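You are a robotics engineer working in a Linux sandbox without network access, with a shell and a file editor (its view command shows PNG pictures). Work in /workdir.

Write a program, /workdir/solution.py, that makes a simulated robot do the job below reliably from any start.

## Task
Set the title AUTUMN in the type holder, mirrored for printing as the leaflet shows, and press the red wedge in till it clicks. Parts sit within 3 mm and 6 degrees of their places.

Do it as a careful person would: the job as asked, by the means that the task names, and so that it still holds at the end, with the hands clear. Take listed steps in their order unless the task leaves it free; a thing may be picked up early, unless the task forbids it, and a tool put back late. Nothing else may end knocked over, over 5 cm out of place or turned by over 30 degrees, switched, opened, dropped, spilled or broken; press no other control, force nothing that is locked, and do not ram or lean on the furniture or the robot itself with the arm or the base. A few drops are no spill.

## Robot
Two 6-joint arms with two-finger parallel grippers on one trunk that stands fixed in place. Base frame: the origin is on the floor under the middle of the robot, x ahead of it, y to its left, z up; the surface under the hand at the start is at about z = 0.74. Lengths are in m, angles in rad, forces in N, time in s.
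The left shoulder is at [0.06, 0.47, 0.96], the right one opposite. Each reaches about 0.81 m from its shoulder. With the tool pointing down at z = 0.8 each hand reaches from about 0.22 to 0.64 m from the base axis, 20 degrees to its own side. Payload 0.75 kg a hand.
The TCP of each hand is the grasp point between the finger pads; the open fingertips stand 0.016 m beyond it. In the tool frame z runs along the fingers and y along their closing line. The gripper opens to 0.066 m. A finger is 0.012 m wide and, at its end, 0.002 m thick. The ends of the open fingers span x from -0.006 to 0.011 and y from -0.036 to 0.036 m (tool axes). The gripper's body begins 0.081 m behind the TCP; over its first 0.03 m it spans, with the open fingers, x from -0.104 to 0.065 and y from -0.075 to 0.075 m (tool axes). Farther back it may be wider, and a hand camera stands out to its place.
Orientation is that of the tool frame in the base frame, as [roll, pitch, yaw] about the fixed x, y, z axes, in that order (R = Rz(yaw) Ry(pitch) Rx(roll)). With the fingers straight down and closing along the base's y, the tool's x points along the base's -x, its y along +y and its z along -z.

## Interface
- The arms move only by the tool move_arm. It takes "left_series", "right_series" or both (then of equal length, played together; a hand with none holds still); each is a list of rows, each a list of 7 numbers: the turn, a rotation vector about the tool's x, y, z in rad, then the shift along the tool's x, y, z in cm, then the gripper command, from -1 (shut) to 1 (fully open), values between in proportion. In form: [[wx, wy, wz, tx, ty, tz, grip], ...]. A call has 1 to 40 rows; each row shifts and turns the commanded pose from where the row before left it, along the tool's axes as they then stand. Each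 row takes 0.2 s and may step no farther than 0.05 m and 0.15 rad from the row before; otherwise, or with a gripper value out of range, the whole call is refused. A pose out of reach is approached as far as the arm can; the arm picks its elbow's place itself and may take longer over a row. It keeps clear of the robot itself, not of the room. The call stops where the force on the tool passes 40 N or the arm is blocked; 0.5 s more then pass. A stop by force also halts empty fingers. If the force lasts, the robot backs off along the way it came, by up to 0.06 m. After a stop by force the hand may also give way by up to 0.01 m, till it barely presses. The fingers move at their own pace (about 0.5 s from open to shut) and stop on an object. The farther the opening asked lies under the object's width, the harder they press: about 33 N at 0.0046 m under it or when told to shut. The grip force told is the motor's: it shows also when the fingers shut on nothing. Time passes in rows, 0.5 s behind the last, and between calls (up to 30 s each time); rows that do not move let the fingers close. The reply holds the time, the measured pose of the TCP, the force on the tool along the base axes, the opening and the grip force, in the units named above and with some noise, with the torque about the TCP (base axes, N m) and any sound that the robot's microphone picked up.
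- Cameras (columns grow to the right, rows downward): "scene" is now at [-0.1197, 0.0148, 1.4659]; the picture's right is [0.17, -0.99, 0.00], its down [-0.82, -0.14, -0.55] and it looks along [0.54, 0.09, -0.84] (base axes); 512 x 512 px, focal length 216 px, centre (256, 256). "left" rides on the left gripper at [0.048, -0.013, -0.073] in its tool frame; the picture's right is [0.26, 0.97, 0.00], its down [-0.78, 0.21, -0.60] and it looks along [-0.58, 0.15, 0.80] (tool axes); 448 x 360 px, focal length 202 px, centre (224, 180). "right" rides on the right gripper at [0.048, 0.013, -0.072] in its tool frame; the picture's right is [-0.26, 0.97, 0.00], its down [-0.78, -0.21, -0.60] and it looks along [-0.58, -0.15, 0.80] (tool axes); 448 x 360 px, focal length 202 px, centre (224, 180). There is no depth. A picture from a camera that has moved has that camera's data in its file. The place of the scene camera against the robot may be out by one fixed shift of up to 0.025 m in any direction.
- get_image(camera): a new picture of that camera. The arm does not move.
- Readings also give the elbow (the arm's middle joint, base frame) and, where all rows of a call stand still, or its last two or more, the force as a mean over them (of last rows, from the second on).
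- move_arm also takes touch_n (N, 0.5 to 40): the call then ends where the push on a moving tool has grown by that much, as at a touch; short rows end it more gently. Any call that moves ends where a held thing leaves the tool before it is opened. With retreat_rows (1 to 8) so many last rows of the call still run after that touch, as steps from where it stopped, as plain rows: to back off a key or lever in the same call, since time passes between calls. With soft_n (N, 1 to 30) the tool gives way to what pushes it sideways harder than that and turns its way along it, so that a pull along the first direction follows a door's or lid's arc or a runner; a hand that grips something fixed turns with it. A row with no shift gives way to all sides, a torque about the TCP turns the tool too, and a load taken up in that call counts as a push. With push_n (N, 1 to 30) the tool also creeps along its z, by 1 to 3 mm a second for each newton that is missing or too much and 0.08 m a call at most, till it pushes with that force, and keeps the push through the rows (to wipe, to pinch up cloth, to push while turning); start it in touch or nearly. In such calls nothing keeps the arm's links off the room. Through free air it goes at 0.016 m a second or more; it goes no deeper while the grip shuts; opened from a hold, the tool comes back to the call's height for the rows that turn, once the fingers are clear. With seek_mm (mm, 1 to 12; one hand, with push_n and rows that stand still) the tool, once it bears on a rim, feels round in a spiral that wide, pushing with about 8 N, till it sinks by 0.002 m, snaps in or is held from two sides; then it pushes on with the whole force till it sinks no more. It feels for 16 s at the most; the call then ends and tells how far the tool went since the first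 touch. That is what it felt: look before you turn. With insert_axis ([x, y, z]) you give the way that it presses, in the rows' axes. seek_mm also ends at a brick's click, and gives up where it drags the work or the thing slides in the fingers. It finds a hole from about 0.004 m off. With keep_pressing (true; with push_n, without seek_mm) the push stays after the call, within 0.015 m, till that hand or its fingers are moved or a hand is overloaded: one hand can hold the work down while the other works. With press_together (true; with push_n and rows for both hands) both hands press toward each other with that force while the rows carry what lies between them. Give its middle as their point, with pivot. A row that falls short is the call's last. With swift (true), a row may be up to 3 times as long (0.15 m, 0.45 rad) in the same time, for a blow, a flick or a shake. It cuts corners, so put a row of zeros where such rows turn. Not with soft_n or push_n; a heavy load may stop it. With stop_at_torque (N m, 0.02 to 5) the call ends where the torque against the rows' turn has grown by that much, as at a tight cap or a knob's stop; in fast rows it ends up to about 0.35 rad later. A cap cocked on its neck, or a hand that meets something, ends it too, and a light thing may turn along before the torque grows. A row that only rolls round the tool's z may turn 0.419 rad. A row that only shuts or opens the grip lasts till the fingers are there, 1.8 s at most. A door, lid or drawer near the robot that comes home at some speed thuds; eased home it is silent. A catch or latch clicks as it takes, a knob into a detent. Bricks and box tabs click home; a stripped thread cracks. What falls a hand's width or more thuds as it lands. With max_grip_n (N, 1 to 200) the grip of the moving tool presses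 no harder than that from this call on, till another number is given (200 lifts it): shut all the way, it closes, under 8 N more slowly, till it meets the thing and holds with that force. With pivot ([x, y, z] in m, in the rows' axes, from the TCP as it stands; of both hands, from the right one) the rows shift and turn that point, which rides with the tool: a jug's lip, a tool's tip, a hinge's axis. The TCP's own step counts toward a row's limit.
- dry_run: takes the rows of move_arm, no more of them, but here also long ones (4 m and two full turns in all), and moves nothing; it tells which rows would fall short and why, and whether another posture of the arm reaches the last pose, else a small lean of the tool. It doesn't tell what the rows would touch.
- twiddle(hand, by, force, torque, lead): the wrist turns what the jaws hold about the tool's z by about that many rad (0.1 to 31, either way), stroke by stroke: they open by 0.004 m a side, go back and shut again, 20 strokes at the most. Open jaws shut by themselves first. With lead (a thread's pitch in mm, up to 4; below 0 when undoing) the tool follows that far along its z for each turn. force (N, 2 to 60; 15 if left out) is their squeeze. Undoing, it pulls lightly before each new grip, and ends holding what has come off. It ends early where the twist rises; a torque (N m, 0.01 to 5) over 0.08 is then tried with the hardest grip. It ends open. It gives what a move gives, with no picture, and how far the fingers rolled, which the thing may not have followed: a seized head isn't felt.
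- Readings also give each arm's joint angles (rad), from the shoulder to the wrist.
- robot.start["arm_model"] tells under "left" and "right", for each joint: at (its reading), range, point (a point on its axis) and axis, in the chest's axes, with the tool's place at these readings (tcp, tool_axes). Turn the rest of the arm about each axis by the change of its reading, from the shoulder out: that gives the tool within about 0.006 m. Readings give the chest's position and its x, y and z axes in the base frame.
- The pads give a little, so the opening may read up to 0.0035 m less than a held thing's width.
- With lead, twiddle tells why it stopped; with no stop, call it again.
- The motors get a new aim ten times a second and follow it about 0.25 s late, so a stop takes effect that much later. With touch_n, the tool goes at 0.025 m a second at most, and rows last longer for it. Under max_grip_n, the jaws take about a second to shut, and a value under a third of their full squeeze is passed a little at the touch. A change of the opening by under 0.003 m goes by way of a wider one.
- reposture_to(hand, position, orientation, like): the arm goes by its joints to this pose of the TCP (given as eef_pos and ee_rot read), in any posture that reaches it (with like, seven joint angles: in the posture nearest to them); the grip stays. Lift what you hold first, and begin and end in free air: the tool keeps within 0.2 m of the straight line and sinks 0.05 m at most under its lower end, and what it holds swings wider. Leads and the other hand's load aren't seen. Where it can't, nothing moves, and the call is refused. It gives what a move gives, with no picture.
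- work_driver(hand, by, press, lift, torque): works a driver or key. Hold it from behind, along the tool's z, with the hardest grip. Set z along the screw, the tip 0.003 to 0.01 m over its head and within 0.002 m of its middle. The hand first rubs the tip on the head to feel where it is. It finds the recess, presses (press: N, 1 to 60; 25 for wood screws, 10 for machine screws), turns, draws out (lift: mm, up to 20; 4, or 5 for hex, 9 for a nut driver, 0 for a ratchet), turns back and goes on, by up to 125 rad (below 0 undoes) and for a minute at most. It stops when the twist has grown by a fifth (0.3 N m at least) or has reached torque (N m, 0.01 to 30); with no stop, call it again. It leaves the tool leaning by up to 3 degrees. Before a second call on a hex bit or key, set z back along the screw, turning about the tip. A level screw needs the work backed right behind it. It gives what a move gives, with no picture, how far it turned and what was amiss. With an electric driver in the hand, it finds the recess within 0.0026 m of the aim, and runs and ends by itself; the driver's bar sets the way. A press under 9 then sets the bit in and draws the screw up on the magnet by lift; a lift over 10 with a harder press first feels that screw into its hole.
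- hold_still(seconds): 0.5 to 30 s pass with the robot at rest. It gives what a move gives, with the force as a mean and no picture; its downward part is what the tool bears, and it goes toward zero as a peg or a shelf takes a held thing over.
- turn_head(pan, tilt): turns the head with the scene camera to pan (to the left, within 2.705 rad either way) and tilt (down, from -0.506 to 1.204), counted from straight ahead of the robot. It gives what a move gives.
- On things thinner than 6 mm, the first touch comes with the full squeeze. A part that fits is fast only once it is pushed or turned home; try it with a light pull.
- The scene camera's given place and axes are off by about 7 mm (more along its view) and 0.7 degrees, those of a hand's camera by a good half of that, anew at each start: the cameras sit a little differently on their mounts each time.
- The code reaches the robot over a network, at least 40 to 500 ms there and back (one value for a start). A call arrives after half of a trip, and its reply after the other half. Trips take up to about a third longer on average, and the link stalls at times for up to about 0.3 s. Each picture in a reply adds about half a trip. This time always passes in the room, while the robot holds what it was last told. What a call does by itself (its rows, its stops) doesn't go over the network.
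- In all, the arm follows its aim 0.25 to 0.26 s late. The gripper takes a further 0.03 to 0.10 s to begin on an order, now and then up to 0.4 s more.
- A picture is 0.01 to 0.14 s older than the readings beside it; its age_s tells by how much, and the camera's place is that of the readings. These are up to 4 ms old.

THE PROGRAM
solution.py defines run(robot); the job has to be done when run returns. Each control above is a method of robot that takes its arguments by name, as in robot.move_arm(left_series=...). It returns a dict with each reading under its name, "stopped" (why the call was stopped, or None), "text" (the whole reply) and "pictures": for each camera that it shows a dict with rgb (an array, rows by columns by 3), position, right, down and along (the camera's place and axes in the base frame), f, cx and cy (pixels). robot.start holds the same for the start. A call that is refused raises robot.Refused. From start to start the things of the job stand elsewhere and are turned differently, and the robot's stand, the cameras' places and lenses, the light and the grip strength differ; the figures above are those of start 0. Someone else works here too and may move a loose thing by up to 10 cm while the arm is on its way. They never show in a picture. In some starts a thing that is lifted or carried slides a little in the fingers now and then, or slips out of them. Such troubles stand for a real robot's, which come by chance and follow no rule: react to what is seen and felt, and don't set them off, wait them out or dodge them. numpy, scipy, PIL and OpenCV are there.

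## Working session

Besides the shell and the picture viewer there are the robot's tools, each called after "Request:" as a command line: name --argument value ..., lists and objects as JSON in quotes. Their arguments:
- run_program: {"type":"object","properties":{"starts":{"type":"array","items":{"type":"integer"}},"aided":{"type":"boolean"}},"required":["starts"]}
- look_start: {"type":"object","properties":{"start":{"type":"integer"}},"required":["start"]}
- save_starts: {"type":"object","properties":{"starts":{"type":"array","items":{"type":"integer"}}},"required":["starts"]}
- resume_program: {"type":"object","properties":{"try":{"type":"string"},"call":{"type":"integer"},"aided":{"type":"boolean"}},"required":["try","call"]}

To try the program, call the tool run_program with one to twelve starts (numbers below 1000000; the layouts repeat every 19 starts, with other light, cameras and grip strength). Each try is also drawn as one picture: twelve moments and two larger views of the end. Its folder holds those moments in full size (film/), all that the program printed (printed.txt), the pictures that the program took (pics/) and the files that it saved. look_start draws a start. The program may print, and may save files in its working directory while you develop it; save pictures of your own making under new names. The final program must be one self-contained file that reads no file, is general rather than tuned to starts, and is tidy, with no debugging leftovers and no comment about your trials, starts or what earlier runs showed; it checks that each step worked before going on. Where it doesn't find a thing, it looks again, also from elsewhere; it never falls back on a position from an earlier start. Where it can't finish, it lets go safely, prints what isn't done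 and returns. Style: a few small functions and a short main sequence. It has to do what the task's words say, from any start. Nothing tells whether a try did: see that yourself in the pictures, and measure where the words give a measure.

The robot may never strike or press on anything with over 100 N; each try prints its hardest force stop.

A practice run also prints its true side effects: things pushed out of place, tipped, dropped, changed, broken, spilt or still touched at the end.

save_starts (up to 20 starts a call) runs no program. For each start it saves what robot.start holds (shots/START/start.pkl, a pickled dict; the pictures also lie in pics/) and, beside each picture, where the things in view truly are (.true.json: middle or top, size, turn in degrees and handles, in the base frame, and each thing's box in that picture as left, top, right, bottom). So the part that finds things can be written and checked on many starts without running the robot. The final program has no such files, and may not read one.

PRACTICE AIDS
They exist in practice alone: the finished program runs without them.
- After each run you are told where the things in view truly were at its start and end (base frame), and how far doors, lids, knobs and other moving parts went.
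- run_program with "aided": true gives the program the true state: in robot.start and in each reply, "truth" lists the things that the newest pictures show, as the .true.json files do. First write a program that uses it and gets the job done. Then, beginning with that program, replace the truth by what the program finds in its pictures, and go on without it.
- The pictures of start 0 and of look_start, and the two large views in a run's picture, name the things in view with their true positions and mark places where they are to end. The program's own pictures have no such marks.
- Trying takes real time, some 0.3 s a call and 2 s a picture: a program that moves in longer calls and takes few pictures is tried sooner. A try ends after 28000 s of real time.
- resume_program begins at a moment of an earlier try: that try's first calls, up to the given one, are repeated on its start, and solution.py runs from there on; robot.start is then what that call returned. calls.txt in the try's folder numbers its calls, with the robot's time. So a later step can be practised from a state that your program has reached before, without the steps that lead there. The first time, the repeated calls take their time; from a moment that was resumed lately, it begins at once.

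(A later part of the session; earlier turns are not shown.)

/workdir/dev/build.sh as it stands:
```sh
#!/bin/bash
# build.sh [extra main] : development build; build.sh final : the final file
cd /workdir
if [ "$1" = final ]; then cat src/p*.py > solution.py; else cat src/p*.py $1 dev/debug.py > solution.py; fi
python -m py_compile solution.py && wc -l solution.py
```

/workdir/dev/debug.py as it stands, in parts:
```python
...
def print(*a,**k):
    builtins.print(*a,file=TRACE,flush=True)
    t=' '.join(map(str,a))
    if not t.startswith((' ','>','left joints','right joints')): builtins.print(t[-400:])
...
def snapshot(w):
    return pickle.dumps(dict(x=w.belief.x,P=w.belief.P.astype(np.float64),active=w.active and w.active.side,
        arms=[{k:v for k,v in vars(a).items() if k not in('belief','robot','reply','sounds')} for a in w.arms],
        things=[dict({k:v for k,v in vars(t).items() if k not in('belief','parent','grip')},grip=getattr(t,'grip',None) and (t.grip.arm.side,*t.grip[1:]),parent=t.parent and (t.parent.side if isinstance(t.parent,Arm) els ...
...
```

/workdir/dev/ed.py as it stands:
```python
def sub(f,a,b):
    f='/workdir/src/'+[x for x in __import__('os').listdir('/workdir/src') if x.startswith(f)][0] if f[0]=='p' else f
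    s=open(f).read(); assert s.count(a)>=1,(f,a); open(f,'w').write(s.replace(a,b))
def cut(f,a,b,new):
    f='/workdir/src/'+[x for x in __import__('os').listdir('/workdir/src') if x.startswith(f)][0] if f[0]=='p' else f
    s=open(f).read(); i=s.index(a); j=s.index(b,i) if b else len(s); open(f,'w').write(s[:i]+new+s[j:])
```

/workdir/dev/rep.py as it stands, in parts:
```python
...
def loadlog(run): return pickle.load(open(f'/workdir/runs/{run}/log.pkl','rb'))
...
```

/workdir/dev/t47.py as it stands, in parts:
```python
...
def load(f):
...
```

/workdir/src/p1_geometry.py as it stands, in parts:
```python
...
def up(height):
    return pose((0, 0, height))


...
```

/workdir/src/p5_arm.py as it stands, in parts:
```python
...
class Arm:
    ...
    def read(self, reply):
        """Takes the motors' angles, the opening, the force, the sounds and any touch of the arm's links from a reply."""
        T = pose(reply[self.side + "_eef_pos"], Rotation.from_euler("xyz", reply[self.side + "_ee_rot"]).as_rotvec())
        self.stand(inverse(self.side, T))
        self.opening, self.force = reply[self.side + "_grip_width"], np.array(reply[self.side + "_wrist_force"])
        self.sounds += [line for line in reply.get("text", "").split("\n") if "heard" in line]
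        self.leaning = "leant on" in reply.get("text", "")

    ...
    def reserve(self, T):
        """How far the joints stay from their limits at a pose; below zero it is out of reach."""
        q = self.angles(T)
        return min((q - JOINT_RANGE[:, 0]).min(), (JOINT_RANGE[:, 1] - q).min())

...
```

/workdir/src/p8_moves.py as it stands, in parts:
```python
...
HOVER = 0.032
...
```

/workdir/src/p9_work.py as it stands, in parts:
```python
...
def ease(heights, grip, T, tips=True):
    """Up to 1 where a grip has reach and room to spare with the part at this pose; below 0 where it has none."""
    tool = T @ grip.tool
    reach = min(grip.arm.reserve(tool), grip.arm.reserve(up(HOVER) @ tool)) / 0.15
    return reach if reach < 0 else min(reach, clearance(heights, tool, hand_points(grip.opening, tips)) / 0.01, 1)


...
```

```bash
cd /workdir; python - <<'E'
import pickle,numpy as np
s=pickle.load(open('shots/0/start.pkl','rb'))
print(str(s['arm_model']['right'])[:1500])
E
cat > dev/t89.py <<'E'
exec(open('/workdir/dev/off.py').read())
for f in sorted(glob.glob('runs/0[23]*/log.pkl')):
    r=f.split('/')[1]
    if int(r[:3])<22: continue
    L=loadlog(r); M=L['moves']
    m=max(M,key=lambda m:m[4][1]); a=max(m[6][1] for m in M); p=max(max(q[1] for q in m[3]) for m in M)
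    if m[4][1]>1.15: print(r,int(r.split('start')[1])%19,'max q2 %.3f (call %d)  max aim %.3f  max asked %.3f'%(m[4][1],m[0],a,p))
E
python dev/t89.py
```

```text
{'at': [0.8971, 0.2344, 0.0, 1.29259, 0.00157, 1.63153, 0.89239], 'range': [[-3.05433, 3.05433], [-1.81514, 1.22173], [0.0, 0.0], [0.03491, 3.10669], [-3.05433, 3.05433], [-1.8326, 2.19911], [-3.05433, 3.05433]], 'point': [[0.06, -0.47, -0.0481], [0.06, -0.47, 0.0], [0.06, -0.47, 0.0], [0.1396, -0.3703, 0.278], [0.2643, -0.2142, 0.2867], [0.3266, -0.1361, 0.2911], [0.3254, -0.1374, 0.1864]], 'axis': [[0.0, 0.0, 1.0], [-0.7815, 0.6239, 0.0], [0.0, 0.0, 0.0], [-0.7815, 0.6239, 0.0], [0.6233, 0.7807, 0.0438], [-0.7815, 0.6239, 0.0015], [-0.0118, -0.0123, -0.9999]], 'slides': [False, False, False, False, False, False, False], 'tcp': [0.3243, -0.1385, 0.0914], 'tool_axes': [[-0.9999, -0.0039, 0.011], [-0.0041, 0.9999, -0.0123], [-0.011, -0.0123, -0.9999]]}
023_start2012 17 max q2 1.184 (call 306)  max aim 1.164  max asked 1.176
023_start2014 0 max q2 1.166 (call 193)  max aim 1.163  max asked 1.159
023_start2015 1 max q2 1.175 (call 136)  max aim 1.118  max asked 1.175
024_start2013 18 max q2 1.152 (call 411)  max aim 1.119  max asked 1.152
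024_start2016 2 max q2 1.229 (call 372)  max aim 1.231  max asked 1.248
024_start2017 3 max q2 1.153 (call 289)  max aim 1.134  max asked 1.137
025_start2019 5 max q2 1.173 (call 66)  max aim 1.168  max asked 1.172
027_start655802 17 max q2 1.186 (call 279)  max aim 1.178  max asked 1.186
028_start2012 17 max q2 1.198 (call 251)  max aim 1.184  max asked 1.198
028_start2015 1 max q2 1.166 (call 155)  max aim 1.122  max asked 1.166
028_start2019 5 max q2 1.152 (call 123)  max aim 1.140  max asked 1.152
028_start2028 14 max q2 1.163 (call 146)  max aim 1.164  max asked 1.161
028_start655802 17 max q2 1.215 (call 267)  max aim 1.209  max asked 1.211
029_start2012 17 max q2 1.211 (call 271)  max aim 1.196  max asked 1.208
029_start655802 17 max q2 1.182 (call 268)  max aim 1.199  max asked 1.179
030_start2015 1 max q2 1.152 (call 102)  max aim 1.125  max asked 1.152
030_start655802 17 max q2 1.183 (call 262)  max aim 1.195  max asked 1.182
032_start18998 17 max q2 1.207 (call 326)  max aim 1.191  max asked 1.204
032_start2003 8 max q2 1.174 (call 278)  max aim 1.134  max asked 1.174
032_start655802 17 max q2 1.195 (call 328)  max aim 1.191  max asked 1.195
034_start328531 2 max q2 1.208 (call 114)  max aim 1.181  max asked 1.208
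```

```bash
cd /workdir; python - <<'E'
exec(open('dev/ed.py').read())
sub('p9','''    reach = min(grip.arm.reserve(tool), grip.arm.reserve(up(HOVER) @ tool)) / 0.15
''','''    reserve = min(grip.arm.reserve(tool), grip.arm.reserve(up(HOVER) @ tool))
    reach = max(reserve / 0.15, reserve + 0.02)    # the very edge of the reach is a last resort
''')
import random
random.seed(77)
def pick(l): 
    while True:
        s=random.randrange(20000,999999)
        if s%19==l: return s
print([720609]+[pick(l) for l in (15,17,2,2,14,18,12,1,13,7,17)])
E
OMP_NUM_THREADS=1 python dev/t87.py | sed 's/np.float64//g' | cut -c1-170; dev/build.sh
```

```text
[720609, 361737, 172537, 681285, 211757, 836546, 839533, 443700, 119815, 332722, 968817, 587231]
032_start18998 M [((0.43), 'r', -40), ((0.43), 'r', 40), ((0.45), 'r', 40), ((0.46), 'r', 40), ((0.46), 'r', 40), ((0.46), 'r', 40), ((0.47), 'r', 40), ((0.47), 'r', 40)]
032_start18998 N [((0.02), 'r', 40), ((0.04), 'r', 40), ((0.05), 'r', 40), ((0.05), 'r', 40), ((0.07), 'r', 40), ((0.07), 'r', 40), ((0.08), 'r', 40), ((0.1), 'l', 40)] m
032_start18998 wedge [((0.02), 'l', 40), ((0.05), 'l', 40), ((0.18), 'l', -40), ((0.37), 'l', 40), ((0.39), 'l', -40), ((0.42), 'l', -40), ((0.42), 'l', 40), ((0.42), 'l'
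034_start328531 M [((0.36), 'r', 40), ((0.36), 'r', 40), ((0.38), 'r', 40), ((0.4), 'r', 40), ((0.4), 'r', 40), ((0.4), 'r', 40), ((0.41), 'r', 40), ((0.41), 'r', 40)] me
034_start328531 N [((0.0), 'l', 40), ((0.01), 'l', 40), ((0.09), 'l', -40), ((0.28), 'l', 40), ((0.31), 'l', -40), ((0.34), 'l', -40), ((0.34), 'l', 40), ((0.34), 'l', 40
034_start328531 wedge [((0.37), 'l', 40), ((0.42), 'l', 40), ((0.53), 'l', -40), ((0.67), 'l', 40), ((0.71), 'l', -40), ((0.72), 'l', 40), ((0.73), 'l', 40), ((0.73), 'l'
032_start1022 M [((0.79), 'r', 20), ((0.79), 'r', 20), ((0.79), 'r', 20), ((0.79), 'r', 20), ((0.79), 'r', 20), ((0.79), 'r', 20), ((0.79), 'r', 20), ((0.79), 'r', 20)] m
032_start1022 N [((0.7), 'r', 25), ((0.7), 'r', 25), ((0.7), 'r', 30), ((0.7), 'r', 30), ((0.7), 'r', 30), ((0.7), 'r', 30), ((0.7), 'r', 30), ((0.7), 'r', 30)] median 0.
032_start1022 wedge [((0.48), 'r', 35), ((0.5), 'r', 35), ((0.51), 'r', -40), ((0.51), 'r', 35), ((0.52), 'r', -40), ((0.52), 'r', 35), ((0.53), 'r', 35), ((0.53), 'r', 3
1703 solution.py
```

```bash
cd /workdir; ls; wc -l solution.py; cat dev/build.sh; cat dev/t82.py; cat dev/leafmove.py; cat dev/last.py
```

```text
__pycache__
dev
pics
runs
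shots
solution.py
src
src_bak1
src_bak2
src_bak3
src_bak4
src_bak5
src_bak6
src_bak7
src_bak8
src_bak9
start0
1703 solution.py
#!/bin/bash
# build.sh [extra main] : development build; build.sh final : the final file
cd /workdir
if [ "$1" = final ]; then cat src/p*.py > solution.py; else cat src/p*.py $1 dev/debug.py > solution.py; fi
python -m py_compile solution.py && wc -l solution.py
exec(open('/workdir/dev/off.py').read())
LEAF,HOLD=pickle.load(open('dev/leaf.pkl','rb'))
runs=[f.split('/')[1] for f in sorted(glob.glob('runs/0[23]*/log.pkl')) if f.split('/')[1][:3] in('025','028','029','032','033','034','038')]
logs={r:loadlog(r) for r in runs}
for r,L in logs.items():
    s=int(r.split('start')[1])%19
    for e in L['log']:
        for x in e['truth'] or []:
            if x['name']=='type leaflet' and s not in LEAF: LEAF[s]=x
pickle.dump((LEAF,HOLD),open('/workdir/dev/leaf.pkl','wb')); print(sorted(LEAF))
def leafframe(x):
    # x axis pointing away from the robot, origin at the foot's middle
    a=np.radians(x['yaw']+90); return pose((*x['centre'][:2],TABLE))@yaw(a)@pose((-0.0965,0,0))
for r,L in logs.items():
    s=int(r.split('start')[1])%19
    if s not in LEAF: continue
    w=restore(L['end'],L)
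    th=[x for e in L['log'] for x in e['truth'] or [] if x['name']=='type holder']
    if not th or w.holder is None: continue
    th=th[-1]; off=w.holder.pose()[:2,3]-th['centre'][:2]
    F=pose((*off,0))@leafframe(LEAF[s]); errs=[]
    for y in (-0.2,0,0.2):
        p=apply(F,(0,y,0)); errs.append(1000*(np.argmax(w.table.leaflet[cells(p)[1]]>0)/1000-p[0]))
    near=[]
    pts=hand_points(0.05)
    for c,side,q0,path,q1,*_ in L['moves']:
        arm=w.arms[side=='right']; way=[q0]+list(path)
        if len(path)<2: qs=[q1]
        else: qs=np.vstack([np.linspace(a,b,12) for a,b in zip(way,way[1:])])
        d=1
        for q in qs:
            P=apply(inv(F)@arm.pose(q),pts); ok=(P[:,2]<0.27)&(np.abs(P[:,1])<0.22)
            if ok.any(): d=min(d,((P[ok,2]*np.tan(26*DEG)-P[ok,0])*np.cos(26*DEG)).min())
        near.append((round(d*1000),c,len(path)))
    print(r,s,'foot err',np.round(errs),'off',(off*1000).round(),'nearest',sorted(near)[:3])
# first film frames (red) over the last ones (cyan): a moved leaflet shows double
import sys,glob,cv2,numpy as np
tiles=[]
for run in sys.argv[1:]:
  for d in sorted(glob.glob(f'/workdir/runs/{run}_start*')):
    fs=[cv2.imread(p,0) for p in sorted(glob.glob(d+'/film/*.png'))]
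    A,B=np.max(fs[:3],0),np.max(fs[-2:],0)
    # centre the crop on the leaflets' fine print
    e=cv2.blur(np.abs(cv2.Laplacian(A,cv2.CV_32F))*(A>110),(161,61)); _,_,_,(cx,cy)=cv2.minMaxLoc(e)
    cx=int(np.clip(cx-20,150,A.shape[1]-150)); cy=int(np.clip(cy,75,A.shape[0]-75))
    t=cv2.resize(np.dstack([B,B,A])[cy-75:cy+75,cx-150:cx+150],None,fx=1.55,fy=1.55,interpolation=cv2.INTER_CUBIC); cv2.putText(t,d.split('/')[-1],(3,12),0,0.45,(0,255,255),1); tiles.append(t)
tiles+=[tiles[0]*0]*(-len(tiles)%4)
cv2.imwrite('/workdir/dev/o.png',np.vstack([np.hstack(tiles[i:i+4]) for i in range(0,len(tiles),4)]))
import sys,glob,cv2,numpy as np,os
run=sys.argv[1]
tiles=[]
for d in sorted(glob.glob(f'runs/{run}_start*')):
    p=[f for f in sorted(glob.glob(d+'/pics/*.png')) if 'scene' not in f][-1]
    im=cv2.imread(p)
    im=cv2.resize(im[0:260,64:384],None,fx=1.5,fy=1.5,interpolation=cv2.INTER_CUBIC)
    cv2.putText(im,d.split('start')[1]+' '+os.path.basename(p),(4,16),0,0.55,(0,255,255),2)
    tiles.append(im)
while len(tiles)%4: tiles.append(tiles[0]*0)
cv2.imwrite(f'dev/last_{run}.png',np.vstack([np.hstack(tiles[i:i+4]) for i in range(0,len(tiles),4)]))
```

```bash
cd /workdir; dev/build.sh; cp -r src src_bak10; ls runs | tail -5
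```

```text
1703 solution.py
036_start938060
036_start974347
036_start981306
037_start720609
038_start720609
```

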